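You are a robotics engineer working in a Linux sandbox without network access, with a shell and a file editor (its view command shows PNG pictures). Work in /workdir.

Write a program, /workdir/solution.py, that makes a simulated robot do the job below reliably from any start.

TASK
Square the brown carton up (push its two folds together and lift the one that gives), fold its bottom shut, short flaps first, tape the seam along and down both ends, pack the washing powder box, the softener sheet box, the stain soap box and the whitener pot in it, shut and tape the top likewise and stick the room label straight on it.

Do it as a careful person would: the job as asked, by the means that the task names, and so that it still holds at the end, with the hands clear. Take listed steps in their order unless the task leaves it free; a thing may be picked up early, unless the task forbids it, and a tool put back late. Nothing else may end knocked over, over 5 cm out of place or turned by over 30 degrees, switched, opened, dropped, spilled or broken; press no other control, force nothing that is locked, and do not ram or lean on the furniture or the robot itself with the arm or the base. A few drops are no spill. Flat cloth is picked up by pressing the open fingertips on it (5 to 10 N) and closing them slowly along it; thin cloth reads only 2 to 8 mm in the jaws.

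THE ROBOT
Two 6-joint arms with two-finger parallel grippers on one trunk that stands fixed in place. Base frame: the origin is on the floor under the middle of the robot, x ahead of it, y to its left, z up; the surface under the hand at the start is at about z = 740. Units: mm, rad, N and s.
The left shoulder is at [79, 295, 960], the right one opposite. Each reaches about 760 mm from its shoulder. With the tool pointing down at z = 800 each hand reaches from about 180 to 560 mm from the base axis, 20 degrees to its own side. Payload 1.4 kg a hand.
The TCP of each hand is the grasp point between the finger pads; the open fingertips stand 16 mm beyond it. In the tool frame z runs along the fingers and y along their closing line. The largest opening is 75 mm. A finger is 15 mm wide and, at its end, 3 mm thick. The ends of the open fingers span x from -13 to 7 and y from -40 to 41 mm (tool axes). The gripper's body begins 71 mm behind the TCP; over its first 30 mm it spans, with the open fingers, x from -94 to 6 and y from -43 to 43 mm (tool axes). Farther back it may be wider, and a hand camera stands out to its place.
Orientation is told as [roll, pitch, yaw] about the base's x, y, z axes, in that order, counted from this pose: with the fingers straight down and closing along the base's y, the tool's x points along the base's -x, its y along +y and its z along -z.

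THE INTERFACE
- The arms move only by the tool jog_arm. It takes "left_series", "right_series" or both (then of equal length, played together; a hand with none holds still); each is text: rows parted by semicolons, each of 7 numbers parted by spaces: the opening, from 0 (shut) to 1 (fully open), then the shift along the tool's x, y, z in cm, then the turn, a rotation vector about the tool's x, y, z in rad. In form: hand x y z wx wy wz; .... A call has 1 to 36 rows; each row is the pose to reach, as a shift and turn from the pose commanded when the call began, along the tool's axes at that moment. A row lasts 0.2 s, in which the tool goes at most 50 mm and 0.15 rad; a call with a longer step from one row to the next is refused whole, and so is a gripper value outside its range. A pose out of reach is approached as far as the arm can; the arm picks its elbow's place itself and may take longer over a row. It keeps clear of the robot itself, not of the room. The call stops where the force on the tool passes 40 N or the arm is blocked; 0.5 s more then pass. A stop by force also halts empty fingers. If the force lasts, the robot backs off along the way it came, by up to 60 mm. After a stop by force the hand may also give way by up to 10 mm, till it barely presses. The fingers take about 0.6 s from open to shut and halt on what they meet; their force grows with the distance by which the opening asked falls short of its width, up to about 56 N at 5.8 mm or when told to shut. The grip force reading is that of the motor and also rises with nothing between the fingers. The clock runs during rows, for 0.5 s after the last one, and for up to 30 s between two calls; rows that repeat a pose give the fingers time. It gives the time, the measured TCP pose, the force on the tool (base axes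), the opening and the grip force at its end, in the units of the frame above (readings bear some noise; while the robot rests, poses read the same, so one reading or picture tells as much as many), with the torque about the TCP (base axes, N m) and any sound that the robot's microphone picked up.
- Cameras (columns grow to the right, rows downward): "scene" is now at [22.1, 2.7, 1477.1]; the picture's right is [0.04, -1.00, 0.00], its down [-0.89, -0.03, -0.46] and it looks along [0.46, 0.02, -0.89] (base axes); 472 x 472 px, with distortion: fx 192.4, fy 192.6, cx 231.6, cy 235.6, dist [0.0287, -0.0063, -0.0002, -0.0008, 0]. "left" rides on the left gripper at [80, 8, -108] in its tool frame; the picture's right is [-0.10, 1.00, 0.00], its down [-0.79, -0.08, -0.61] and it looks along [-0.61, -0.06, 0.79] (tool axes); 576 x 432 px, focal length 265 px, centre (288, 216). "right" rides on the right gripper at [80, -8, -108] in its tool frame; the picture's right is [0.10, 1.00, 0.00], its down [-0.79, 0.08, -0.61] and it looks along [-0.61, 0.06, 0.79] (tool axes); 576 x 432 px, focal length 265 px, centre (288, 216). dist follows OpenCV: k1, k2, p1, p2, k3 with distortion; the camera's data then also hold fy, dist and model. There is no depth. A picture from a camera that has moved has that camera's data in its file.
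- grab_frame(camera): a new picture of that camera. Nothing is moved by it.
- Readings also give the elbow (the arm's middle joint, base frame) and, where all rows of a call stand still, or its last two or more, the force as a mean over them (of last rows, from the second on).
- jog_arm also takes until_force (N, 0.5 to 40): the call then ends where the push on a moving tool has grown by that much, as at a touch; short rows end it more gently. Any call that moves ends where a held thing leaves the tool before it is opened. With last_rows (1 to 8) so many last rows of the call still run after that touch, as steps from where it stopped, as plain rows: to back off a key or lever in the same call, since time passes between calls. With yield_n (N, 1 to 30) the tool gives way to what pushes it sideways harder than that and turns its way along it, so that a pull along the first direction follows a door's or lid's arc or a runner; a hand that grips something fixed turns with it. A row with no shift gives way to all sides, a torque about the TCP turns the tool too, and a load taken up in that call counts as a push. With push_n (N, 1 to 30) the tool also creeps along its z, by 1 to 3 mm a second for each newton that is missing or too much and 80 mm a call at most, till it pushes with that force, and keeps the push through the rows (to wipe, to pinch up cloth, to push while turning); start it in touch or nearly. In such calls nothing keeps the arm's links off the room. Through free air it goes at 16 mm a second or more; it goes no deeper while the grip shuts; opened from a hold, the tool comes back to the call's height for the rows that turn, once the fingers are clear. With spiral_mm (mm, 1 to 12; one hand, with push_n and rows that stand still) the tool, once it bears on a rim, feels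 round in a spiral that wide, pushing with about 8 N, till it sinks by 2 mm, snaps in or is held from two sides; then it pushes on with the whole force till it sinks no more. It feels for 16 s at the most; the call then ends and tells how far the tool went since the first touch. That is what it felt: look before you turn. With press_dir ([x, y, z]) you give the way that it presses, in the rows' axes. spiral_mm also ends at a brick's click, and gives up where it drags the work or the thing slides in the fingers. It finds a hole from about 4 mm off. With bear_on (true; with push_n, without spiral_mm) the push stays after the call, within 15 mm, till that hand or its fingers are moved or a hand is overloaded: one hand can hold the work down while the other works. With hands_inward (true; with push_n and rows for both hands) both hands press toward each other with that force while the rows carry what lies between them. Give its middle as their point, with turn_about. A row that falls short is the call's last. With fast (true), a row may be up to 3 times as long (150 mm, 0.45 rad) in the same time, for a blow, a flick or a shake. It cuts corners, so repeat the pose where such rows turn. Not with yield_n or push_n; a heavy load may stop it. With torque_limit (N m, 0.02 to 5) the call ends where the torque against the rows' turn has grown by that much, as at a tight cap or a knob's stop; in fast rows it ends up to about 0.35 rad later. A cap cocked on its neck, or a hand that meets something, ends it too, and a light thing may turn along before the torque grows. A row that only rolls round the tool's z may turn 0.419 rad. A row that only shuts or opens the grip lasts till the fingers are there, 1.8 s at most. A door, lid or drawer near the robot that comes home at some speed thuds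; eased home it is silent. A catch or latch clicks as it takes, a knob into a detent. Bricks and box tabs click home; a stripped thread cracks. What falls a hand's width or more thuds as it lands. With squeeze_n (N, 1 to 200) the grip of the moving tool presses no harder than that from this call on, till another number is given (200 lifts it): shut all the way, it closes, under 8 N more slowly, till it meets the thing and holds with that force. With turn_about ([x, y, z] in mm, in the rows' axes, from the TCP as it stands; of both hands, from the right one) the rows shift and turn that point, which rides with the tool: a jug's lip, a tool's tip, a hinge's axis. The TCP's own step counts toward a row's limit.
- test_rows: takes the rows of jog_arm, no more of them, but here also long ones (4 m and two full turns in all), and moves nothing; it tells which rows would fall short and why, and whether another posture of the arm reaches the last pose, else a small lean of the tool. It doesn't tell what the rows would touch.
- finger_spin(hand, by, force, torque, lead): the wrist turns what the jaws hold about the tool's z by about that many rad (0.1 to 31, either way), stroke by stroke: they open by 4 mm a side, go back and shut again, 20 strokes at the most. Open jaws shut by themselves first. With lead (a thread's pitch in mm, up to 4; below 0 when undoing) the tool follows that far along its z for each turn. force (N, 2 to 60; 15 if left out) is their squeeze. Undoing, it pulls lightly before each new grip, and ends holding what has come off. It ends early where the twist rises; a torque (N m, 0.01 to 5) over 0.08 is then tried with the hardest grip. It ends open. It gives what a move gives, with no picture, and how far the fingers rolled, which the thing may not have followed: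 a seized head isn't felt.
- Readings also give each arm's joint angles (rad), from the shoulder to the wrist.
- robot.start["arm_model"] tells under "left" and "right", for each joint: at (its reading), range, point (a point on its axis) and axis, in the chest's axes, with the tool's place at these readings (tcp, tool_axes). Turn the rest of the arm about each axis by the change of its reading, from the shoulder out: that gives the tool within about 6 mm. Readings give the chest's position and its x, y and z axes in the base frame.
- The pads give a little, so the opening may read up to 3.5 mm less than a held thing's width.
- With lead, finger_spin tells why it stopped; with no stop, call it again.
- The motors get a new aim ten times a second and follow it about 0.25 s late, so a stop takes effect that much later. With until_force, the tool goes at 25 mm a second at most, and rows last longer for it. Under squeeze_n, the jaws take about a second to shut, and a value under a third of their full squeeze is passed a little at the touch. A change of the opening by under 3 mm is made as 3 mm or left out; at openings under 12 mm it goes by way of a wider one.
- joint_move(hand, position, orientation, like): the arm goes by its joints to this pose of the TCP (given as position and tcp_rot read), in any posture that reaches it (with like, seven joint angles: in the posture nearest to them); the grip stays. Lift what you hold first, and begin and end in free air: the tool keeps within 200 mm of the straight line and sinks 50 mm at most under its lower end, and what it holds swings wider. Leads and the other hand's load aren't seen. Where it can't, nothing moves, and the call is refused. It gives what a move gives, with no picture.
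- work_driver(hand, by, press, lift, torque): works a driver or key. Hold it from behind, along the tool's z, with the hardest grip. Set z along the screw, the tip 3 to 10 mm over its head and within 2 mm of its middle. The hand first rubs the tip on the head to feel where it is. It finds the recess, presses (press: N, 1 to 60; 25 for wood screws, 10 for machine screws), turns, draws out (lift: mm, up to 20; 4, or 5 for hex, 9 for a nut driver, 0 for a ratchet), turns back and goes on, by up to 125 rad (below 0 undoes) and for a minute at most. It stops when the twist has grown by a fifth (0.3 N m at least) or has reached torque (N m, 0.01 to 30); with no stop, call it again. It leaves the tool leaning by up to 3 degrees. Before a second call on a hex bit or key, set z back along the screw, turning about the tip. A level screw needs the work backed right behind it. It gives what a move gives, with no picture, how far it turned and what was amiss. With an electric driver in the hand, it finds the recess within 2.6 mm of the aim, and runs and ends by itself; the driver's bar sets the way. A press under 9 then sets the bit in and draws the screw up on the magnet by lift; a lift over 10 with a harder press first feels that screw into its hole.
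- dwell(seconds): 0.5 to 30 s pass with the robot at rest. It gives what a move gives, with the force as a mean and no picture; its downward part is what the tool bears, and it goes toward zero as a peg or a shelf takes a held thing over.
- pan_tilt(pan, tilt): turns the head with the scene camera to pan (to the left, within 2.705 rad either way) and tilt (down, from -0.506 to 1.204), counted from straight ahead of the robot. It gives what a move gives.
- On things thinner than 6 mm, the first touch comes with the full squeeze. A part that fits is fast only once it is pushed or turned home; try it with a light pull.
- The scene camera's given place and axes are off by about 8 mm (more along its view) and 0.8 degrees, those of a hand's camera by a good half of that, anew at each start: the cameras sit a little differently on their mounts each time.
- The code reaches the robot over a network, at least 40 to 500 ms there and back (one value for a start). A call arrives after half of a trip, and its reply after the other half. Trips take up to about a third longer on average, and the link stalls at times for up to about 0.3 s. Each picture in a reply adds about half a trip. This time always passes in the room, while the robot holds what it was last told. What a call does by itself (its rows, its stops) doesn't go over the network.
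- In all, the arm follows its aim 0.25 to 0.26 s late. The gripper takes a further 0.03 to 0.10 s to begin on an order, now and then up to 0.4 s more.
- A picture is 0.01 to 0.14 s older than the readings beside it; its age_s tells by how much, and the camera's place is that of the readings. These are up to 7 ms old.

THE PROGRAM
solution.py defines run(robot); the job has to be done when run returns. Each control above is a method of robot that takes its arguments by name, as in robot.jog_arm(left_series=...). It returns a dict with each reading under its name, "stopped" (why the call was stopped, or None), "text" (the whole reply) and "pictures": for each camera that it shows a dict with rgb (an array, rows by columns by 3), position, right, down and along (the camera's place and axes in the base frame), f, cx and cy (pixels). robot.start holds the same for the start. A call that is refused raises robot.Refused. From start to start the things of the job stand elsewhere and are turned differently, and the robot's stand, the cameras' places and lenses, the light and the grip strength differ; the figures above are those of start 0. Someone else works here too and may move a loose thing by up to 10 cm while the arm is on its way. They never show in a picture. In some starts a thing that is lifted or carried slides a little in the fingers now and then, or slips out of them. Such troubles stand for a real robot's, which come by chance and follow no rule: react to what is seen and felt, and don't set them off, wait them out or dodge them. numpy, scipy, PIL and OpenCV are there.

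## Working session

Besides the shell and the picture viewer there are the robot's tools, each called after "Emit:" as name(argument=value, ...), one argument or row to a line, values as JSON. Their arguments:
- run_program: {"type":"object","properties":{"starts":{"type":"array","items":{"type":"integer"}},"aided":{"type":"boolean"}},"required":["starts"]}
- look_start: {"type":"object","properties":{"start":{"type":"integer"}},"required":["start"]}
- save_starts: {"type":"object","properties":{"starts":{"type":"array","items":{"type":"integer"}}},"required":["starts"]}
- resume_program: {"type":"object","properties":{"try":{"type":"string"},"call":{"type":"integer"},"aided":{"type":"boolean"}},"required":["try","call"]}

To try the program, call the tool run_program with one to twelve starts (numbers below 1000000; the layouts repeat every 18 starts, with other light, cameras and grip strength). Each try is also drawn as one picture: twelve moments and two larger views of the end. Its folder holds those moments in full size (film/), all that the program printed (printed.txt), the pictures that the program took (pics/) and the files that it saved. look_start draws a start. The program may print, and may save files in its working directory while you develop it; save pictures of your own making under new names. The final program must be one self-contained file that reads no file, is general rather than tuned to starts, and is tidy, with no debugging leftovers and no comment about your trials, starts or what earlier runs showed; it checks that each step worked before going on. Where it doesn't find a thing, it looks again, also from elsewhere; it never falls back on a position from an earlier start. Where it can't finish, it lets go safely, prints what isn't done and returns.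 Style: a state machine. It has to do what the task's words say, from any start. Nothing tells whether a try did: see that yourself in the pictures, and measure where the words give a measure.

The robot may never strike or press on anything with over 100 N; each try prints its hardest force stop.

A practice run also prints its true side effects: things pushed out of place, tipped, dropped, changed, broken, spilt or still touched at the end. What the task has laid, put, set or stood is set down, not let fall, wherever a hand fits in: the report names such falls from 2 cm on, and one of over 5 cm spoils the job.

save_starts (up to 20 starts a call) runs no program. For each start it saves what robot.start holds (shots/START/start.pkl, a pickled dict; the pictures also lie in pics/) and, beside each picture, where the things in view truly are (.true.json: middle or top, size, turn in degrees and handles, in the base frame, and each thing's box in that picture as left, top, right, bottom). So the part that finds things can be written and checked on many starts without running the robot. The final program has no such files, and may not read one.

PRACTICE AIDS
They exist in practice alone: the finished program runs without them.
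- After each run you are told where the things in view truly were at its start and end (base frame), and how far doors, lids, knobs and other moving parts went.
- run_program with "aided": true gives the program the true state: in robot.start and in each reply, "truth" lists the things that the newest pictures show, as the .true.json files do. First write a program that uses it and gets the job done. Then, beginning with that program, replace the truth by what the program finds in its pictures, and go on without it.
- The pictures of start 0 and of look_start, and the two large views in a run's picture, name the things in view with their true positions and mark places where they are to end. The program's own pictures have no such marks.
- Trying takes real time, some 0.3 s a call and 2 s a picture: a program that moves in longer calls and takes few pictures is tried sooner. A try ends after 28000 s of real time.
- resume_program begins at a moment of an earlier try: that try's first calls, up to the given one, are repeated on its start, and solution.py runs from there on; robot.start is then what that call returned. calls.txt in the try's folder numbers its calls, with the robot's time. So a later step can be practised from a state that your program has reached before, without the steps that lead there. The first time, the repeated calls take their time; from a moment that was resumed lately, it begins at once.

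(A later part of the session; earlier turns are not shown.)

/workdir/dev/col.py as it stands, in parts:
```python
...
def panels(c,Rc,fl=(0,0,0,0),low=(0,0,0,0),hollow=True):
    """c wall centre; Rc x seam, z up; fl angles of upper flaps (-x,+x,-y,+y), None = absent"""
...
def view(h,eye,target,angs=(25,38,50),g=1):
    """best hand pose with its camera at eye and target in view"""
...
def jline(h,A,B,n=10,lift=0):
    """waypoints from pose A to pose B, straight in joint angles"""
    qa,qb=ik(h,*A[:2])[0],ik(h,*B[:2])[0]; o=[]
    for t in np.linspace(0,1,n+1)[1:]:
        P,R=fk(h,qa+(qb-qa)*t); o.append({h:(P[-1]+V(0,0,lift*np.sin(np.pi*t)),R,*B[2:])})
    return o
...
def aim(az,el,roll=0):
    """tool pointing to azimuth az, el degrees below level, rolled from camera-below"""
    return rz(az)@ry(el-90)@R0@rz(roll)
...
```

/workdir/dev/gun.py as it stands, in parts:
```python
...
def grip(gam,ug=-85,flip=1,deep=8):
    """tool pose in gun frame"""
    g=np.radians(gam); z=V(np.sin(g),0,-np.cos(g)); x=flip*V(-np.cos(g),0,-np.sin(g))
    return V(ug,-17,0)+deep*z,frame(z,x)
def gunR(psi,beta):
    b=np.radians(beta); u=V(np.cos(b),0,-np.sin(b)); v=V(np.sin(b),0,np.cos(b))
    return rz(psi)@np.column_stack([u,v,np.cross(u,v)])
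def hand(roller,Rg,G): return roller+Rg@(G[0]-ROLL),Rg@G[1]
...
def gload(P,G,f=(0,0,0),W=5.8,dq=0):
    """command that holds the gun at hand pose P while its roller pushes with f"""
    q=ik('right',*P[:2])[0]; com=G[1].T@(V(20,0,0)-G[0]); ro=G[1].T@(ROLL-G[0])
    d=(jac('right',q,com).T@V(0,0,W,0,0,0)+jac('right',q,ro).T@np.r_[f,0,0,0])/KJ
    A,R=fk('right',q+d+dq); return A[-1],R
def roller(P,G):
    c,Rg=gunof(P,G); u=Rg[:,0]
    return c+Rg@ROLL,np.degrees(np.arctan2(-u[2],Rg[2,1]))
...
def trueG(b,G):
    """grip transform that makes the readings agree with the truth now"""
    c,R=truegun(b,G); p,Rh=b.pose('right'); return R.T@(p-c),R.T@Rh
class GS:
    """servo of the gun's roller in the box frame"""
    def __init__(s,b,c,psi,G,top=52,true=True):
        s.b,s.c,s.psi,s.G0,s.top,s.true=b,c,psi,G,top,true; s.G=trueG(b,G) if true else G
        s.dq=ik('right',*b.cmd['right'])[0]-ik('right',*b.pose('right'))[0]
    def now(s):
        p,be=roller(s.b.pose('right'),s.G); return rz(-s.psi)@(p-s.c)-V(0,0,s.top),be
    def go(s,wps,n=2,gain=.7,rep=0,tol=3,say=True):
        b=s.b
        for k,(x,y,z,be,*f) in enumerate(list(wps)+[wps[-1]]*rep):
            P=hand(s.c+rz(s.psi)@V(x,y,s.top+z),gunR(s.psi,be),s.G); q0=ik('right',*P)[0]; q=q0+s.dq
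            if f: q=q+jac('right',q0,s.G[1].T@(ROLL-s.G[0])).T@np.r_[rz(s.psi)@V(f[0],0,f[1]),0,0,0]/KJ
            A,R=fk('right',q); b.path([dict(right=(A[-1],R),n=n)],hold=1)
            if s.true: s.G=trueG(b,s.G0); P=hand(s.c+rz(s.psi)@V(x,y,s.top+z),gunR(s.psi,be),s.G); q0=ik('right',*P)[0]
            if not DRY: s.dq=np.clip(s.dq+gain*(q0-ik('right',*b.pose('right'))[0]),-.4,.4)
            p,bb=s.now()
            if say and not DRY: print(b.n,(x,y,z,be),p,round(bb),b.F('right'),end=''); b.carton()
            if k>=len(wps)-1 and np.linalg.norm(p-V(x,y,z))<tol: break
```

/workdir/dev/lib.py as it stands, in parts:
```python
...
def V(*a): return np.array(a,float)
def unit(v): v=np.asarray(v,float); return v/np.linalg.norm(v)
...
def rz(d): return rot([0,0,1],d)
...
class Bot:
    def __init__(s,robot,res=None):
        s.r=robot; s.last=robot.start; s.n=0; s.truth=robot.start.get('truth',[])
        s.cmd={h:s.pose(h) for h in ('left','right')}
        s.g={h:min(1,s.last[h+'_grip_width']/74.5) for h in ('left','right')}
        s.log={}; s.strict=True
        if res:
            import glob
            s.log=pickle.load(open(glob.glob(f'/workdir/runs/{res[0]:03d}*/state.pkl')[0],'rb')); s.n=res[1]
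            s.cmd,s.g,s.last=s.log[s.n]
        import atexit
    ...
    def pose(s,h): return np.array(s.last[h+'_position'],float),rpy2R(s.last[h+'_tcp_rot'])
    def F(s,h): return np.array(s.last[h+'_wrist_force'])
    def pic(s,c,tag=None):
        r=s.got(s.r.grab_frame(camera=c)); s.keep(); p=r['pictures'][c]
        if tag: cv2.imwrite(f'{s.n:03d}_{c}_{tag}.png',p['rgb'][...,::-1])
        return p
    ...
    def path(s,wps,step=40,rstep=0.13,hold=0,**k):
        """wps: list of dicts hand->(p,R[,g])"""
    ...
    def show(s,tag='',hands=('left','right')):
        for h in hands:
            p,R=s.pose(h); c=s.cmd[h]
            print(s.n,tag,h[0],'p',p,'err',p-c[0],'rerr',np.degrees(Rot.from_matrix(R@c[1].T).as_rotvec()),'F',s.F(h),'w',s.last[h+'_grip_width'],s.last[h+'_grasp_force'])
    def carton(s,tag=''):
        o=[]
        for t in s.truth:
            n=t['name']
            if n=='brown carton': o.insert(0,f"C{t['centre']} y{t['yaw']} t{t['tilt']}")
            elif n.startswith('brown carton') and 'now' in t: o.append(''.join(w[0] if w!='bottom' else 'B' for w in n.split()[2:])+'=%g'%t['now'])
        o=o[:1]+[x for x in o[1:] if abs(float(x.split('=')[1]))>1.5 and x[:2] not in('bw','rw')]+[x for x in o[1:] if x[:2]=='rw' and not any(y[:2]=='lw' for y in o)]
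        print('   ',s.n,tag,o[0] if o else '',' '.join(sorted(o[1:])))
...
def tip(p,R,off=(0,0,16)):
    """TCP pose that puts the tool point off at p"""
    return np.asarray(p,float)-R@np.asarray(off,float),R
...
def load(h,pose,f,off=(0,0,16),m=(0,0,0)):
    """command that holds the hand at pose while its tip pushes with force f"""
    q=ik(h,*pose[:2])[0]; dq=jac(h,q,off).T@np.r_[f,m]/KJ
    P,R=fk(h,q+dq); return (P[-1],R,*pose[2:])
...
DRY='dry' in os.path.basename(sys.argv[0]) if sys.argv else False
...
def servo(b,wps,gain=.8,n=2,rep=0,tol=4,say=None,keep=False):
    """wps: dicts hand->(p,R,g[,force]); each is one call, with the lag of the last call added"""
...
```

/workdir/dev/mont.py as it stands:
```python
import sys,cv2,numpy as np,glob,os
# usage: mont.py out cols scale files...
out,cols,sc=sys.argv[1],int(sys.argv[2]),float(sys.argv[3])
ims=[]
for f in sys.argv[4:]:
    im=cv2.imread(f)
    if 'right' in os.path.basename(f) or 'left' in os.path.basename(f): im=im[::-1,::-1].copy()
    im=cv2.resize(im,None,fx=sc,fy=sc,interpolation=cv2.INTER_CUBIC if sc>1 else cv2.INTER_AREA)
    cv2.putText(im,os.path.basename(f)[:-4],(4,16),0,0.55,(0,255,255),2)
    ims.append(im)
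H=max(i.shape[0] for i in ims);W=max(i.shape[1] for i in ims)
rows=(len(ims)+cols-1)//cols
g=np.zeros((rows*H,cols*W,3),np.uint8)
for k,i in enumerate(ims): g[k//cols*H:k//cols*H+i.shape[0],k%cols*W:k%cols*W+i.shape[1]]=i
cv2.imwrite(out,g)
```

View /tmp/v.png

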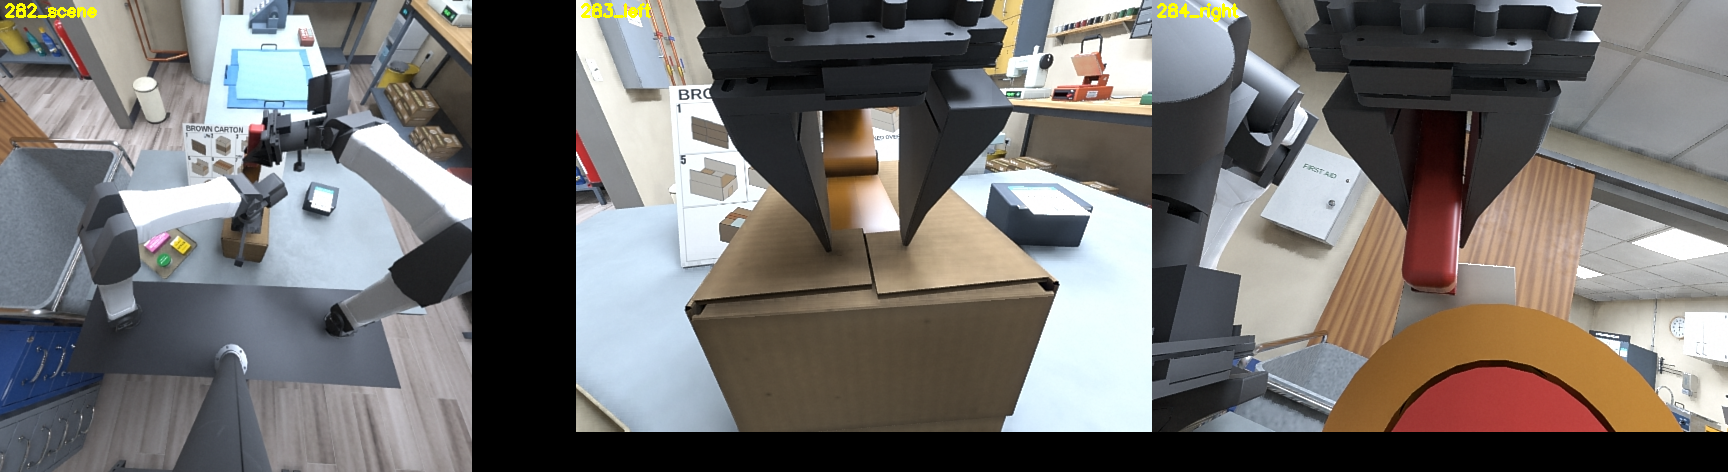

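```bash
cd /workdir
python - <<'EOF'
s=open('dev/gun.py').read()
s=s[:s.index('class GS')]+'''class GS:
    """servo of the gun's roller in the box frame"""
    def __init__(s,b,c,psi,G,top=52,true=True,skew=0):
        s.b,s.c,s.psi,s.G0,s.top,s.true,s.skew=b,c,psi,G,top,true,skew; s.G=s.Gc=trueG(b,G) if true else G
        s.off=V(0,0,0)
    def now(s):
        p,be=roller(s.b.pose('right'),s.G); return rz(-s.psi)@(p-s.c)-V(0,0,s.top),be
    def go(s,wps,n=2,gain=.6,rep=0,tol=3,say=True,look=None):
        b=s.b
        for k,(x,y,z,be,*f) in enumerate(list(wps)+[wps[-1]]*rep):
            f=V(f[0],0,f[1]) if f else V(0,0,0)
            P=hand(s.c+rz(s.psi)@(V(x,y,s.top+z)+s.off),gunR(s.psi+s.skew,be),s.Gc)
            b.path([dict(right=gload(P,s.Gc,rz(s.psi)@f,W=4),n=n)],hold=1)
            if s.true: s.G=trueG(b,s.G0)
            p,bb=s.now(); e=V(x,y,z)-p
            if f.any(): e-=unit(f)*(e@unit(f))
            if not DRY: s.off=np.clip(s.off+gain*e,-40,40)
            if say and not DRY: print(b.n,(x,y,z,be),p,round(bb),b.F('right'),end=''); b.carton()
            if look and look(k): b.pic('left'); b.pic('right')
            if k>=len(wps)-1 and np.linalg.norm(e)<tol: break
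'''
open('dev/gun.py','w').write(s)
s=open('dev/lib.py').read()
s=s.replace("""            s.log=pickle.load(open(glob.glob(f'/workdir/runs/{res[0]:03d}*/state.pkl')[0],'rb')); s.n=res[1]""","""            s.log=pickle.load(open(glob.glob(f'/workdir/runs/{res[0]:03d}*/state.pkl')[0],'rb')); s.n=res[1]; s.log={k:v for k,v in s.log.items() if k<=s.n}""")
open('dev/lib.py','w').write(s)
EOF
cat > solution.py <<'EOF'
import sys; sys.path.insert(0,'/workdir/dev')
from col import *
from gun import *
def run(robot):
    b=Bot(robot,res=(68,226)); Z=V(0,0,1)
    G=grip(15,ug=-50,flip=-1); b.gun=G
    c,psi=V(400,-39,863),-4
    p,R=b.pose('left'); b.path([dict(left=(p,R),n=4),dict(left=(p+V(-10,0,30),R),n=4)]); b.carton()
    P=view('left',c+V(-130,230,90),c+V(-110,0,40))
    b.path([dict(left=(p+V(-20,140,40),R))]); b.carton(); b.obs=panels(c,rz(psi),(90,90,90,90))
    b.path(jline('left',b.cmd['left'],P)); b.pic('left'); b.pic('right'); b.obs=()
    g=GS(b,c,psi,G)
    g.go([(15,0,12,68,0,-6),(0,0,12,62,0,-6),(-25,0,12,55,0,-6),(-50,0,12,50,0,-6),(-75,0,12,45,0,-6),(-100,0,12,45,0,-6),(-112,0,12,45,0,-5),(-122,0,8,45,2,-3),(-126,0,-3,45,3,0),(-126,0,-18,45,3,0),(-126,0,-33,45,3,0),(-126,0,-48,45,3,0),(-126,0,-60,45,3,0)],look=lambda k:k in(4,8,10,12))
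    b.pic('scene')
EOF
python dev/dry.py | grep -o 'line.*\|dry ok.*\|!!.*\|Error.*'
```

```text
line [11] l ik 0.37 obs 5@19/20 room 111; gun 6
dry ok, 24 s
```

```bash
cd /workdir && sed -i 's/c+V(-130,230,90)/c+V(-120,270,120)/' solution.py && cat solution.py && python dev/dry.py | grep -o 'line.*\|dry ok.*\|!!.*\|Error.*'; tail -2 runs/068*/calls.txt; ls runs | tail -2
```

```text
import sys; sys.path.insert(0,'/workdir/dev')
from col import *
from gun import *
def run(robot):
    b=Bot(robot,res=(68,226)); Z=V(0,0,1)
    G=grip(15,ug=-50,flip=-1); b.gun=G
    c,psi=V(400,-39,863),-4
    p,R=b.pose('left'); b.path([dict(left=(p,R),n=4),dict(left=(p+V(-10,0,30),R),n=4)]); b.carton()
    P=view('left',c+V(-120,270,120),c+V(-110,0,40))
    b.path([dict(left=(p+V(-20,140,40),R))]); b.carton(); b.obs=panels(c,rz(psi),(90,90,90,90))
    b.path(jline('left',b.cmd['left'],P)); b.pic('left'); b.pic('right'); b.obs=()
    g=GS(b,c,psi,G)
    g.go([(15,0,12,68,0,-6),(0,0,12,62,0,-6),(-25,0,12,55,0,-6),(-50,0,12,50,0,-6),(-75,0,12,45,0,-6),(-100,0,12,45,0,-6),(-112,0,12,45,0,-5),(-122,0,8,45,2,-3),(-126,0,-3,45,3,0),(-126,0,-18,45,3,0),(-126,0,-33,45,3,0),(-126,0,-48,45,3,0),(-126,0,-60,45,3,0)],look=lambda k:k in(4,8,10,12))
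    b.pic('scene')
line [11] gun 6
dry ok, 24 s
225 396.5 s grab_frame
226 396.7 s grab_frame
067_start0
068_start0
```

Emit:
resume_program(
  try="068_start0",
  call=226,
  aided=true,
)

```text
start 0: the program ran to its end; ended at 424 s after 27 calls; force stops 0; side effects: kit gun is still touched; picture: runs/069_start0/film.png
truly, at the start (base frame, mm): brown carton middle [308.0, -19.0, 742.0], turned -90.0 degrees; washing powder box middle [401.0, 391.0, 760.0], turned 145.0 degrees; brown carton inside top [266.0, -19.0, 818.0], turned -90.0 degrees; softener sheet box middle [352.0, 321.0, 757.0], turned 145.0 degrees; stain soap box middle [335.0, 222.0, 757.0], turned 145.0 degrees; whitener pot middle [264.0, 271.0, 764.0], turned 145.0 degrees; room label middle [550.0, -365.0, 815.0], turned -108.0 degrees; brown carton left bottom flap middle [226.0, 17.0, 748.0], turned to 0.0 degrees (shut 90.0, open 0.0); brown carton left wall middle [308.0, 16.0, 748.0], turned to 2.0 degrees (shut 90.0, open 0.0); brown carton front bottom flap middle [222.0, -18.0, 742.0], turned to 0.0 degrees (shut 90.0, open 0.0); brown carton left top flap middle [391.0, 16.0, 748.0], turned to 0.0 degrees (shut 90.0, open 0.0); brown carton front top flap middle [395.0, -19.0, 742.0], turned to 0.0 degrees (shut 90.0, open 0.0); brown carton back bottom flap middle [221.0, -168.0, 751.0], turned to 0.0 degrees (shut 90.0, open 0.0); brown carton back wall middle [307.0, -169.0, 751.0], turned to 178.0 degrees (shut 90.0, open 0.0); goods tray middle [350.0, 319.0, 746.0], turned 145.0 degrees; brown carton back top flap middle [394.0, -169.0, 751.0], turned to 0.0 degrees (shut 90.0, open 0.0)
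truly, at the end (base frame, mm): brown carton middle [403.0, 39.0, 864.0], turned 177.0 degrees; washing powder box middle [401.0, 391.0, 760.0], turned 145.0 degrees; softener sheet box middle [352.0, 321.0, 757.0], turned 145.0 degrees; stain soap box middle [335.0, 222.0, 757.0], turned 145.0 degrees; whitener pot middle [264.0, 271.0, 764.0], turned 145.0 degrees; room label middle [550.0, -365.0, 815.0], turned -108.0 degrees; red tape gun middle [228.0, -41.0, 1047.0], turned 6.0 degrees; brown carton right bottom flap middle [322.0, -34.0, 908.0], turned to 90.0 degrees (shut 90.0, open 0.0); brown carton front bottom flap middle [401.0, 1.0, 912.0], turned to 90.3 degrees (shut 90.0, open 0.0); brown carton right wall middle [284.0, -30.0, 864.0], turned to 87.4 degrees (shut 90.0, open 0.0); brown carton back bottom flap middle [390.0, -75.0, 912.0], turned to 90.3 degrees (shut 90.0, open 0.0); brown carton right top flap middle [284.0, -30.0, 782.0], turned to 0.9 degrees (shut 90.0, open 0.0); brown carton front top flap middle [403.0, 39.0, 778.0], turned to 0.1 degrees (shut 90.0, open 0.0); brown carton back wall middle [387.0, -113.0, 864.0], turned to 92.6 degrees (shut 90.0, open 0.0); goods tray middle [350.0, 319.0, 746.0], turned 145.0 degrees; carton leaflet middle [689.0, 12.0, 873.0], turned -91.0 degrees
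truly, parts that move: brown carton left bottom flap turns from 90 (shut) to 0 (open) degrees: 0 at the start, 0 to 90 on the way, 90 at the end; brown carton left wall turns from 90 (shut) to 0 (open) degrees: 2 at the start, 2 to 87.4 on the way, 87.4 at the end; brown carton front bottom flap turns from 90 (shut) to 0 (open) degrees: 0 at the start, 0 to 90.3 on the way, 90.3 at the end; brown carton left top flap turns from 90 (shut) to 0 (open) degrees: 0 at the start, 0 to 0 on the way, 0 at the end; brown carton front top flap turns from 90 (shut) to 0 (open) degrees: 0 at the start, 0 to 0.1 on the way, 0.1 at the end; brown carton back bottom flap turns from 90 (shut) to 0 (open) degrees: 0 at the start, 0 to 90.3 on the way, 90.3 at the end; brown carton back wall turns from 90 (shut) to 0 (open) degrees: 178 at the start, 92.6 to 178 on the way, 92.6 at the end; brown carton back top flap turns from 90 (shut) to 0 (open) degrees: 0 at the start, 0 to 0 on the way, 0 at the end
    227  C[403.0, 39.0, 864.0] y177.0 t90 bBf=90.3 fBf=90.3 lBf=90 lw=87.4 rBf=90
    228  C[403.0, 39.0, 864.0] y177.0 t90 bBf=90.3 fBf=90.3 lBf=90 lw=87.4 rBf=90
  # 232 ['heard: rip']
232 (15, 0, 12, 68) [13.2  8.4 10.8] 69 [5.3 0.9 4.5]    232  C[403.0, 39.0, 864.0] y177.0 t90 bBf=90.3 fBf=90.3 rBf=90 rw=87.4
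  # 233 ['heard: rip']
233 (0, 0, 12, 62) [-5.8  1.2 10.8] 64 [4.2 1.  4.8]    233  C[403.0, 39.0, 864.0] y177.0 t90 bBf=90.3 fBf=90.3 rBf=90 rw=87.4
  # 234 ['heard: rip']
234 (-25, 0, 12, 55) [-28.3   2.9   9.9] 57 [2.8 0.4 6.4]    234  C[403.0, 39.0, 864.0] y177.0 t90 bBf=90.3 fBf=90.3 rBf=90 rw=87.4
  # 235 ['heard: rip']
235 (-50, 0, 12, 50) [-55.5   1.6   9.2] 52 [3.4 1.2 5.6]    235  C[403.0, 39.0, 864.0] y177.0 t90 bBf=90.3 fBf=90.3 rBf=90 rw=87.4
  # 236 ['heard: rip']
236 (-75, 0, 12, 45) [-77.    1.7   9.5] 48 [2.3 1.5 5.4]    236  C[403.0, 39.0, 864.0] y177.0 t90 bBf=90.3 fBf=90.3 rBf=90 rw=87.4
  # 239 ['heard: rip']
239 (-100, 0, 12, 45) [-94.9  -0.   10.3] 46 [4.5 1.1 2.8]    239  C[403.0, 39.0, 864.0] y177.0 t90 bBf=90.3 fBf=90.3 rBf=90 rw=87.4
240 (-112, 0, 12, 45) [-110.7   -0.9   10. ] 46 [3.4 1.4 2.7]    240  C[403.0, 39.0, 864.0] y177.0 t90 bBf=90.3 fBf=90.3 rBf=90 rw=87.4
241 (-122, 0, 8, 45) [-112.1   -7.8   10.5] 45 [2.3 3.  2. ]    241  C[403.0, 39.0, 864.0] y177.0 t90 bBf=90.3 fBf=90.3 rBf=90 rw=87.4
242 (-126, 0, -3, 45) [-110.1   -6.1   10.5] 43 [0.6 0.3 1.2]    242  C[403.0, 39.0, 864.0] y177.0 t90 bBf=90.3 fBf=90.3 rBf=90 rw=87.4
245 (-126, 0, -18, 45) [-100.5    8.5   12. ] 41 [-0.8 -0.5  2. ]    245  C[403.0, 39.0, 864.0] y177.0 t90 bBf=90.3 fBf=90.3 rBf=90 rw=87.4
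246 (-126, 0, -33, 45) [-88.5  20.8  11.6] 38 [-0.4  1.8  5.2]    246  C[403.0, 39.0, 864.0] y177.0 t90 bBf=90.3 fBf=90.3 rBf=90 rw=87.4
249 (-126, 0, -48, 45) [-85.3  21.9  12.7] 36 [-1.4  1.1  5.9]    249  C[403.0, 39.0, 864.0] y177.0 t90 bBf=90.3 fBf=90.3 rBf=90 rw=87.4
250 (-126, 0, -60, 45) [-84.7  17.6  13.5] 35 [-1.6  1.3  6.3]    250  C[403.0, 39.0, 864.0] y177.0 t90 bBf=90.3 fBf=90.3 rBf=90 rw=87.4
```

```bash
cd /workdir && ls runs/069*/pics/*.png; python dev/mont.py /tmp/v.png 3 1 $(ls runs/069*/pics/*left.png | tail -5 | head -4) $(ls runs/069*/pics/*right.png | tail -1) $(ls runs/069*/pics/*scene.png | tail -1)
```

```text
runs/069_start0/pics/286_right.png
runs/069_start0/pics/290_left.png
runs/069_start0/pics/291_right.png
runs/069_start0/pics/297_left.png
runs/069_start0/pics/298_right.png
runs/069_start0/pics/304_left.png
runs/069_start0/pics/305_right.png
runs/069_start0/pics/308_left.png
runs/069_start0/pics/309_right.png
runs/069_start0/pics/312_left.png
runs/069_start0/pics/313_right.png
runs/069_start0/pics/314_scene.png
```

View /tmp/v.png

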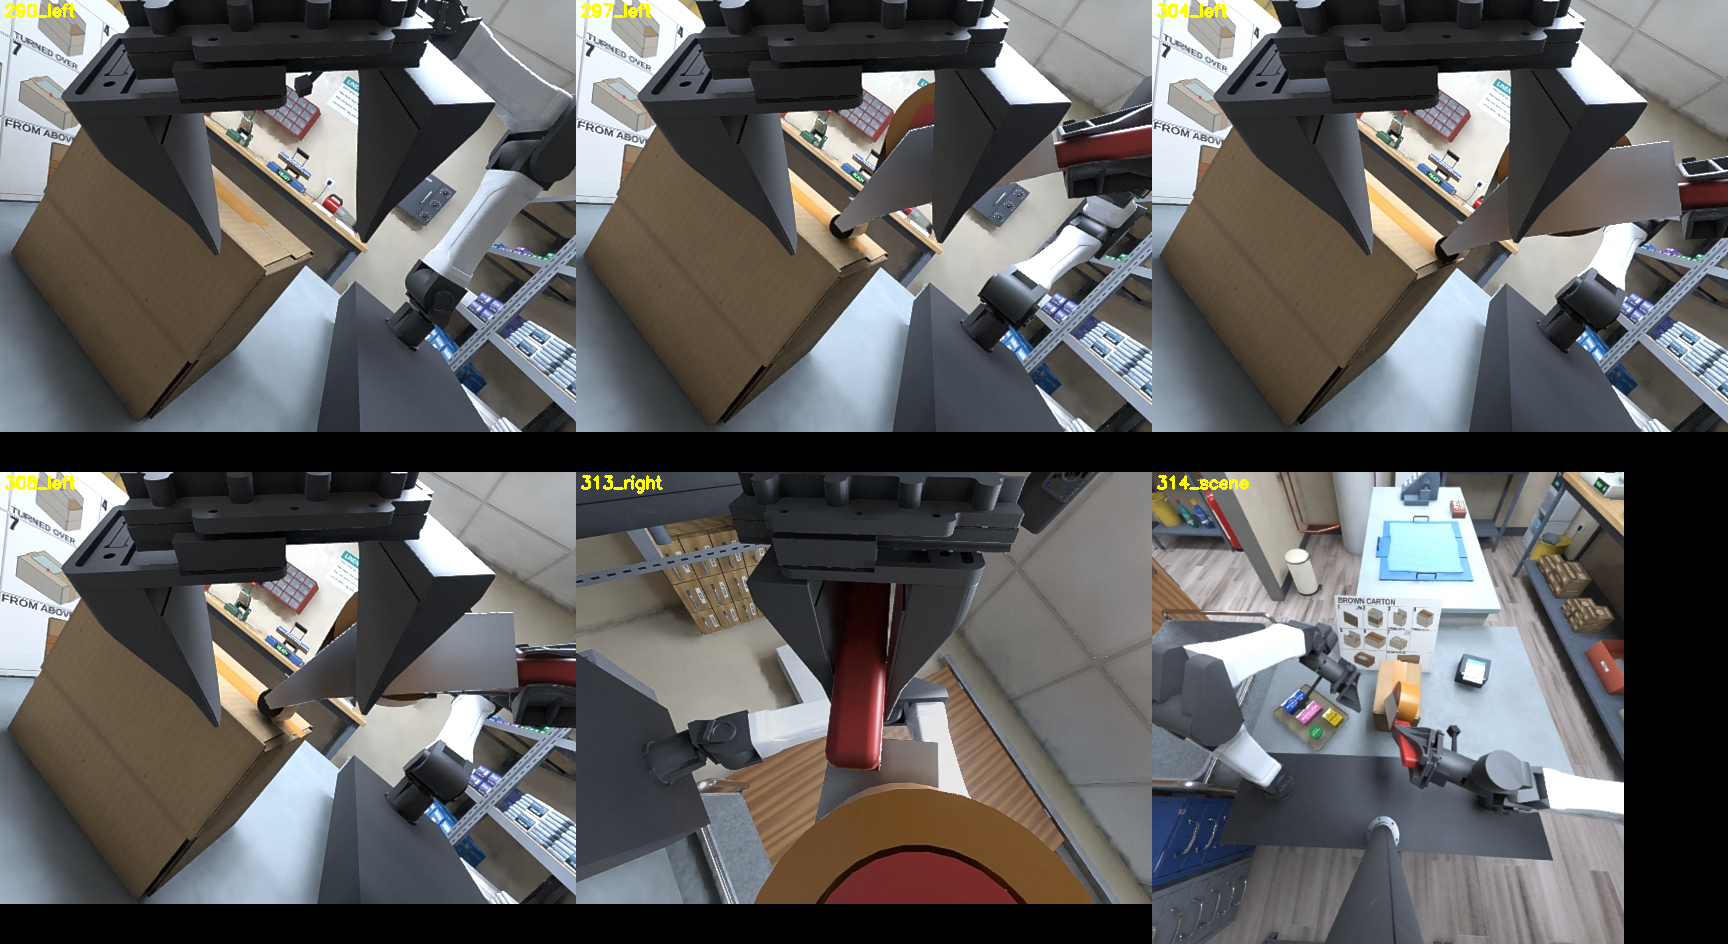

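```bash
cd /workdir && cat > solution.py <<'EOF'
import sys; sys.path.insert(0,'/workdir/dev')
from col import *
from gun import *
def run(robot):
    b=Bot(robot,res=(69,240)); Z=V(0,0,1)
    G=grip(15,ug=-50,flip=-1); b.gun=G
    c,psi=V(395,-37,863),-3
    P=view('left',c+V(-170,250,110),c+V(-115,0,20),angs=(12,)); b.obs=panels(c,rz(psi),(90,90,90,90))
    b.path(jline('left',b.cmd['left'],P)); b.obs=()
    b.pic('right'); g=GS(b,c,psi,G)
    g.go([(-115,0,12,50,-2,-3),(-128,0,12,50,-2,-1),(-134,0,5,50),(-132,0,-8,50),(-129,0,-20,50),(-126,0,-33,50,2,0),(-126,0,-45,50,2,0),(-126,0,-55,50,2,0),(-126,0,-55,60,2,0),(-126,0,-55,70,2,0),(-126,0,-55,80,2,0)],look=lambda k:k in(3,5,7,9,10))
    b.pic('scene')
EOF
python dev/dry.py | grep -o 'line.*\|dry ok.*\|!!.*\|Error.*'
```

```text
line [9] gun 4
dry ok, 16 s
```

Emit:
resume_program(
  try="069_start0",
  call=240,
  aided=true,
)

```text
start 0: the program ran to its end; ended at 434 s after 24 calls; force stops 0; side effects: kit gun is still touched; picture: runs/070_start0/film.png
truly, at the start (base frame, mm): brown carton middle [308.0, -19.0, 742.0], turned -90.0 degrees; washing powder box middle [401.0, 391.0, 760.0], turned 145.0 degrees; brown carton inside top [266.0, -19.0, 818.0], turned -90.0 degrees; softener sheet box middle [352.0, 321.0, 757.0], turned 145.0 degrees; stain soap box middle [335.0, 222.0, 757.0], turned 145.0 degrees; whitener pot middle [264.0, 271.0, 764.0], turned 145.0 degrees; room label middle [550.0, -365.0, 815.0], turned -108.0 degrees; brown carton left bottom flap middle [226.0, 17.0, 748.0], turned to 0.0 degrees (shut 90.0, open 0.0); brown carton left wall middle [308.0, 16.0, 748.0], turned to 2.0 degrees (shut 90.0, open 0.0); brown carton front bottom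 flap middle [222.0, -18.0, 742.0], turned to 0.0 degrees (shut 90.0, open 0.0); brown carton left top flap middle [391.0, 16.0, 748.0], turned to 0.0 degrees (shut 90.0, open 0.0); brown carton front top flap middle [395.0, -19.0, 742.0], turned to 0.0 degrees (shut 90.0, open 0.0); brown carton back bottom flap middle [221.0, -168.0, 751.0], turned to 0.0 degrees (shut 90.0, open 0.0); brown carton back wall middle [307.0, -169.0, 751.0], turned to 178.0 degrees (shut 90.0, open 0.0); goods tray middle [350.0, 319.0, 746.0], turned 145.0 degrees; brown carton back top flap middle [394.0, -169.0, 751.0], turned to 0.0 degrees (shut 90.0, open 0.0)
truly, at the end (base frame, mm): brown carton middle [478.0, 30.0, 864.0], turned 177.0 degrees; washing powder box middle [401.0, 391.0, 760.0], turned 145.0 degrees; brown carton inside top [474.0, -47.0, 906.0], turned 177.0 degrees; softener sheet box middle [352.0, 321.0, 757.0], turned 145.0 degrees; stain soap box middle [335.0, 222.0, 757.0], turned 145.0 degrees; whitener pot middle [264.0, 271.0, 764.0], turned 145.0 degrees; red tape gun middle [319.0, -32.0, 1002.0], turned -5.0 degrees; brown carton right wall middle [359.0, -41.0, 864.0], turned to 87.4 degrees (shut 90.0, open 0.0); brown carton right bottom flap middle [397.0, -45.0, 908.0], turned to 90.0 degrees (shut 90.0, open 0.0); brown carton front bottom flap middle [476.0, -8.0, 912.0], turned to 90.3 degrees (shut 90.0, open 0.0); brown carton right top flap middle [360.0, -41.0, 782.0], turned to 0.9 degrees (shut 90.0, open 0.0); brown carton back bottom flap middle [466.0, -85.0, 912.0], turned to 90.3 degrees (shut 90.0, open 0.0); brown carton front top flap middle [478.0, 30.0, 778.0], turned to 0.1 degrees (shut 90.0, open 0.0); goods tray middle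 [350.0, 319.0, 746.0], turned 145.0 degrees; carton leaflet middle [689.0, 12.0, 873.0], turned -91.0 degrees
truly, parts that move: brown carton left bottom flap turns from 90 (shut) to 0 (open) degrees: 0 at the start, 0 to 0 on the way, 0 at the end; brown carton left wall turns from 90 (shut) to 0 (open) degrees: 2 at the start, 2 to 2 on the way, 2 at the end; brown carton front bottom flap turns from 90 (shut) to 0 (open) degrees: 0 at the start, 0 to 90.3 on the way, 90.3 at the end; brown carton left top flap turns from 90 (shut) to 0 (open) degrees: 0 at the start, 0 to 0 on the way, 0 at the end; brown carton front top flap turns from 90 (shut) to 0 (open) degrees: 0 at the start, 0 to 0.1 on the way, 0.1 at the end; brown carton back bottom flap turns from 90 (shut) to 0 (open) degrees: 0 at the start, 0 to 90.3 on the way, 90.3 at the end; brown carton back wall turns from 90 (shut) to 0 (open) degrees: 178 at the start, 92.6 to 178 on the way, 92.6 at the end; brown carton back top flap turns from 90 (shut) to 0 (open) degrees: 0 at the start, 0 to 0 on the way, 0 at the end
243 (-115, 0, 12, 50) [-145.4  -16.4  -28.6] 55 [-2.6 -0.7 -5.5]    243  C[403.0, 39.0, 864.0] y177.0 t90 bBf=90.3 fBf=90.3 rBf=90 rw=87.4
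244 (-128, 0, 12, 50) [-153.8   -6.8  -27. ] 54 [ 0.9 -4.8 -8.3]    244  C[403.0, 39.0, 864.0] y177.0 t90 bBf=90.3 fBf=90.3 rBf=90 rw=87.4
245 (-134, 0, 5, 50) [-149.9    3.6   -5.6] 52 [ 0.7 -4.9 -9.1]    245  C[403.0, 39.0, 864.0] y177.0 t90 bBf=90.3 fBf=90.3 rBf=90 rw=87.4
246 (-132, 0, -8, 50) [-137.9    5.3   -1.3] 52 [-2.3  1.8 -1.7]    246  C[403.0, 39.0, 864.0] y177.0 t90 bBf=90.3 fBf=90.3 rBf=90 rw=87.4
249 (-129, 0, -20, 50) [-130.8    2.7  -14.7] 52 [-0.2  4.4  0.6]    249  C[403.0, 39.0, 864.0] y177.0 t90 bBf=90.3 fBf=90.3 rBf=90 rw=87.4
250 (-126, 0, -33, 50) [-114.2    1.   -21.8] 50 [-0.7  3.5  0.2]    250  C[414.0, 37.0, 864.0] y178.0 t90 bBf=90.3 fBf=90.3 rBf=90 rw=87.4
253 (-126, 0, -45, 50) [-110.    -3.3  -39. ] 49 [0.5 4.  0.1]    253  C[416.0, 37.0, 864.0] y178.0 t90 bBf=90.3 fBf=90.3 rBf=90 rw=87.4
254 (-126, 0, -55, 50) [-111.3    1.2  -49.5] 50 [-0.9  1.1  0.3]    254  C[417.0, 37.0, 864.0] y178.0 t90 bBf=90.3 fBf=90.3 rBf=90 rw=87.4
257 (-126, 0, -55, 60) [-94.1   2.3 -53.6] 56 [-4.3 -2.8 -9. ]    257  C[445.0, 33.0, 864.0] y177.0 t90 bBf=90.3 fBf=90.3 rBf=90 rw=87.4
258 (-126, 0, -55, 70) [-88.3   1.4 -55.6] 65 [-5.1 -1.6 -8.2]    258  C[457.0, 31.0, 864.0] y177.0 t90 bBf=90.3 fBf=90.3 rBf=90 rw=87.4
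261 (-126, 0, -55, 80) [-86.5   1.2 -62.9] 74 [-5.6 -1.8 -8.7]    261  C[478.0, 30.0, 864.0] y177.0 t90 bBf=90.3 fBf=90.3 rBf=90 rw=87.4
```

```bash
cd /workdir && python dev/mont.py /tmp/v.png 3 1 $(ls runs/070*/pics/*left.png | tail -5) $(ls runs/070*/pics/*scene.png | tail -1)
```

```text
(no output)
```

View /tmp/v.png

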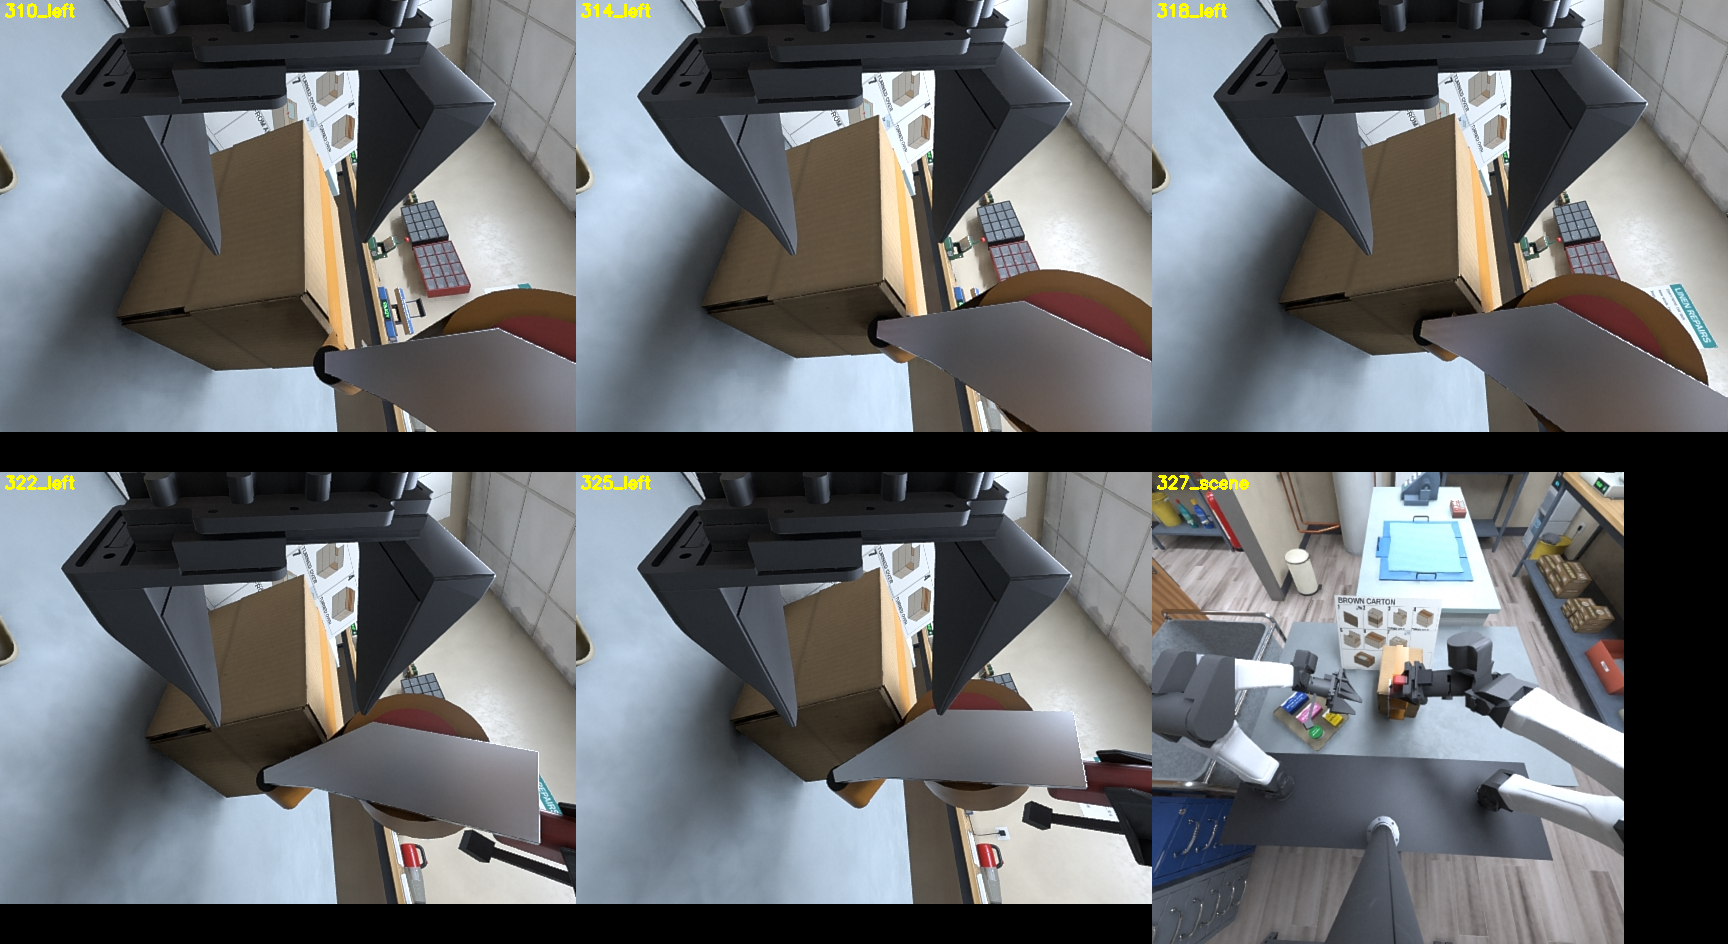

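```bash
cd /workdir && python - <<'EOF'
import cv2,numpy as np
o=[]
for n in (310,314,318,322,325):
    a=cv2.imread(f'runs/070_start0/pics/{n}_left.png')[::-1,::-1]
    a=a[200:400,200:400]; a=(255*(a/255.)**.6).astype(np.uint8)
    o.append(cv2.resize(a,None,fx=2.6,fy=2.6,interpolation=cv2.INTER_CUBIC))
a=cv2.imread('runs/070_start0/pics/327_scene.png')[160:260,200:300]; o.append(cv2.resize(a,(520,520),interpolation=cv2.INTER_CUBIC))
cv2.imwrite('/tmp/v.png',np.vstack([np.hstack(o[:3]),np.hstack(o[3:])]))
EOF
grep -c . runs/070*/printed.txt; python - <<'EOF'
import pickle
L=pickle.load(open('/workdir/runs/070_start0/state.pkl','rb'))
print([(k,[l for l in L[k][2]['text'].split('\n') if 'heard' in l]) for k in range(236,262)])
EOF
```

```text
11
[(236, ['heard: rip']), (237, ['heard: rip']), (238, ['heard: rip']), (239, ['heard: rip']), (240, []), (241, []), (242, []), (243, []), (244, []), (245, []), (246, []), (247, []), (248, []), (249, []), (250, []), (251, []), (252, []), (253, []), (254, []), (255, []), (256, []), (257, []), (258, []), (259, []), (260, []), (261, [])]
```

View /tmp/v.png

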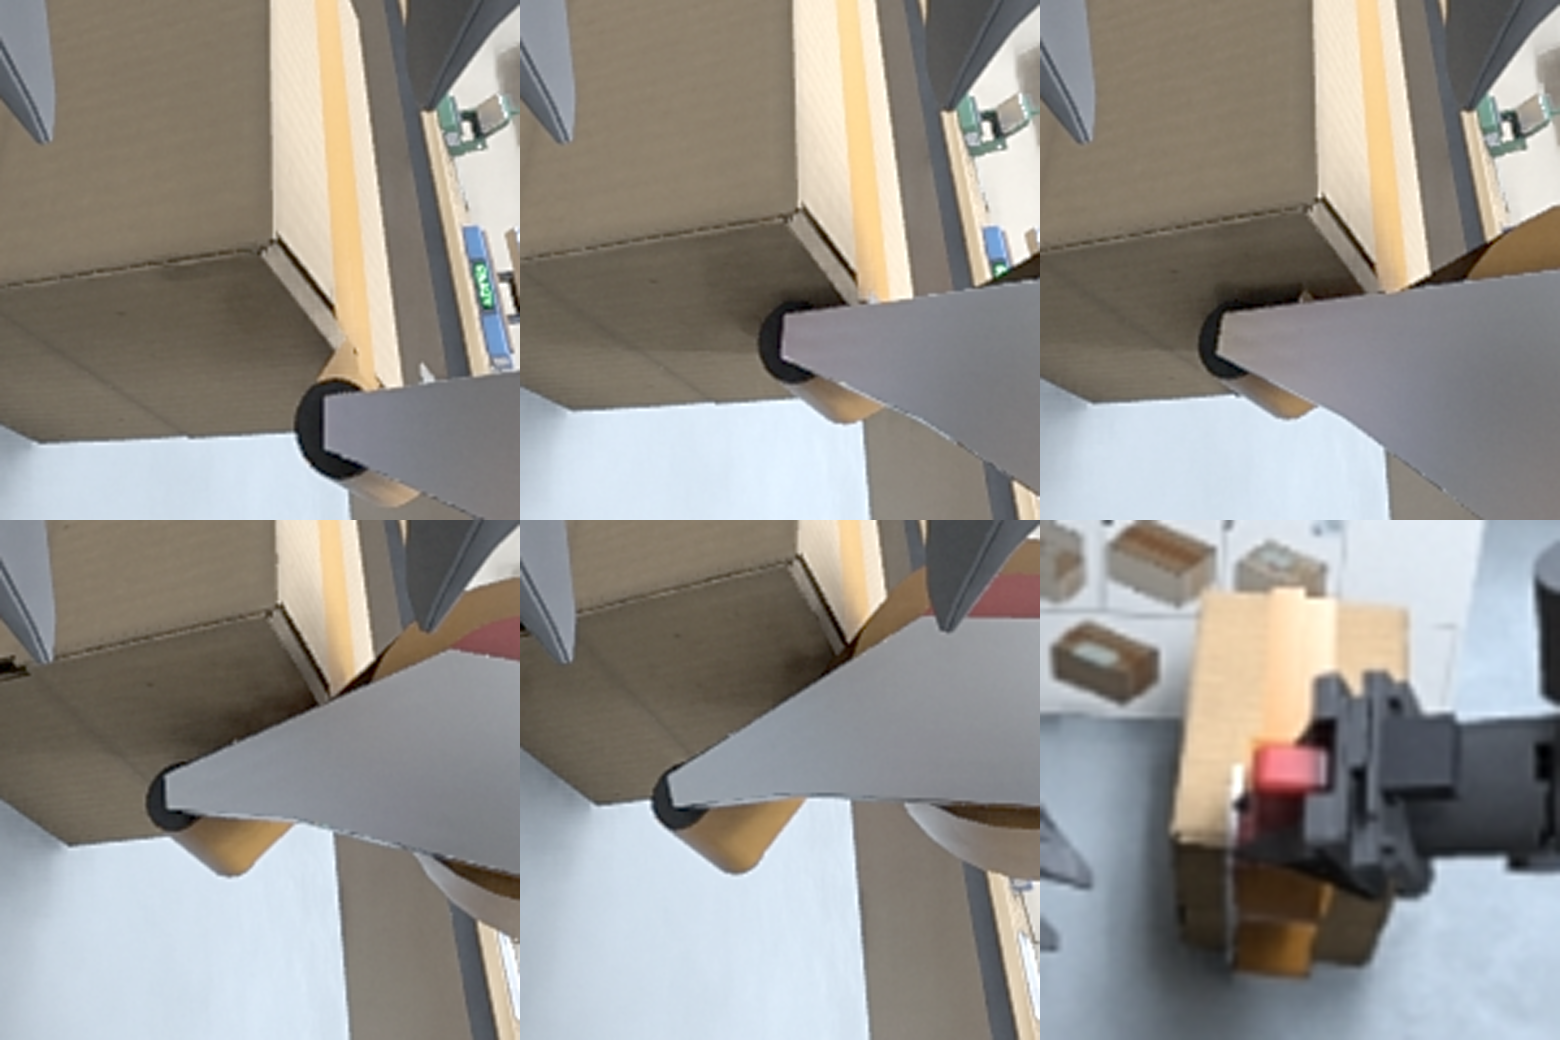

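```bash
cd /workdir
python - <<'EOF'
s=open('dev/gun.py').read()
s=s.replace("    def now(s):","""    def cmd(s,x,y,z,be,f):
        P=hand(s.c+rz(s.psi)@(V(x,y,s.top+z)+s.off),gunR(s.psi+s.skew,be),s.Gc)
        return gload(P,s.Gc,rz(s.psi)@f,W=4)
    def at(s,x,y,z,be,fx,fz):
        for i in range(3): s.off=s.off+rz(-s.psi)@(roller(s.b.cmd['right'],s.Gc)[0]-roller(s.cmd(x,y,z,be,V(fx,0,fz)),s.Gc)[0])
    def now(s):""")
s=s.replace("""            P=hand(s.c+rz(s.psi)@(V(x,y,s.top+z)+s.off),gunR(s.psi+s.skew,be),s.Gc)
            b.path([dict(right=gload(P,s.Gc,rz(s.psi)@f,W=4),n=n)],hold=1)""","""            b.path([dict(right=s.cmd(x,y,z,be,f),n=n)],hold=1)""")
open('dev/gun.py','w').write(s)
EOF
cat > solution.py <<'EOF'
import sys; sys.path.insert(0,'/workdir/dev')
from col import *
from gun import *
def run(robot):
    b=Bot(robot,res=(69,240)); Z=V(0,0,1)
    G=grip(15,ug=-50,flip=-1); b.gun=G
    c,psi=V(395,-37,863),-3
    def L(z,f=0): return dict(left=(*tip(c+rz(psi)@V(40,50,52+z),aim(-60,55,0)),.02,V(0,0,-f)))
    b.obs=panels(c,rz(psi),(90,90,90,90)); b.path(jline('left',b.cmd['left'],L(60)['left'][:3])); b.obs=()
    b.servo([L(15),L(0,12)],rep=1); b.show()
    b.pic('right'); g=GS(b,c,psi,G); g.at(-112,0,12,45,0,-5); print(g.off)
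    g.go([(-112,0,12,38,0,-5),(-122,0,12,35,0,-4),(-130,0,10,35,0,-2),(-132,0,0,35),(-128,0,-10,35),(-126,0,-15,35,4,0),(-126,0,-25,35,6,0),(-126,0,-38,35,6,0),(-126,0,-50,35,6,0),(-126,0,-62,35,6,0),(-126,0,-62,45,6,0),(-126,0,-62,55,6,0),(-150,0,-50,55),(-160,0,0,60),(-160,0,50,65),(-160,-50,70,65)])
    b.pic('scene')
    b.path([{'left':L(60)['left'][:3]}]); b.obs=panels(c,rz(psi),(90,90,90,90))
    for e,t in ((V(-220,170,60),V(-113,0,20)),(V(200,220,110),V(113,0,20))):
        P=view('left',c+e,c+t,angs=(12,20,50)); b.path(jline('left',b.cmd['left'],P,lift=40)); b.pic('left')
EOF
python dev/dry.py | grep -o 'line.*\|dry ok.*\|!!.*\|Error.*'
```

```text
line [9] gun 4
line [12] r ik 0.06 obs 99@0/3 room 45
line [12] r ik 0.01 obs 99@0/3 room 45
line [16] l ik 0.73 obs -1@8/10 room 23
line [16] l ik 0.32 obs -1@3/12 room 40
dry ok, 32 s
```

```bash
cd /workdir && python - <<'EOF'
s=open('solution.py').read()
s=s.replace("b.path([{'left':L(60)['left'][:3]}]); b.obs","b.path([{'left':L(60)['left'][:3]},{'left':(L(60)['left'][0]+V(0,130,30),None)}]); b.obs")
s=s.replace("((V(-220,170,60),V(-113,0,20)),(V(200,220,110),V(113,0,20)))","((V(-225,240,110),V(-113,0,20)),(V(230,290,130),V(113,0,20)))").replace("angs=(12,20,50)","angs=(12,20)")
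open('solution.py','w').write(s)
EOF
python dev/dry.py | grep -o 'line.*\|dry ok.*\|!!.*\|Error.*'
```

```text
line [9] gun 4
line [12] r ik 0.06 obs 99@0/3 room 45
line [12] r ik 0.01 obs 99@0/3 room 45
!! reach left row 29 [549.3 158.7 933.7] [-0.06, 1.0, 1.12, 1.4, 0.25, 2.4] -0.34reach
```

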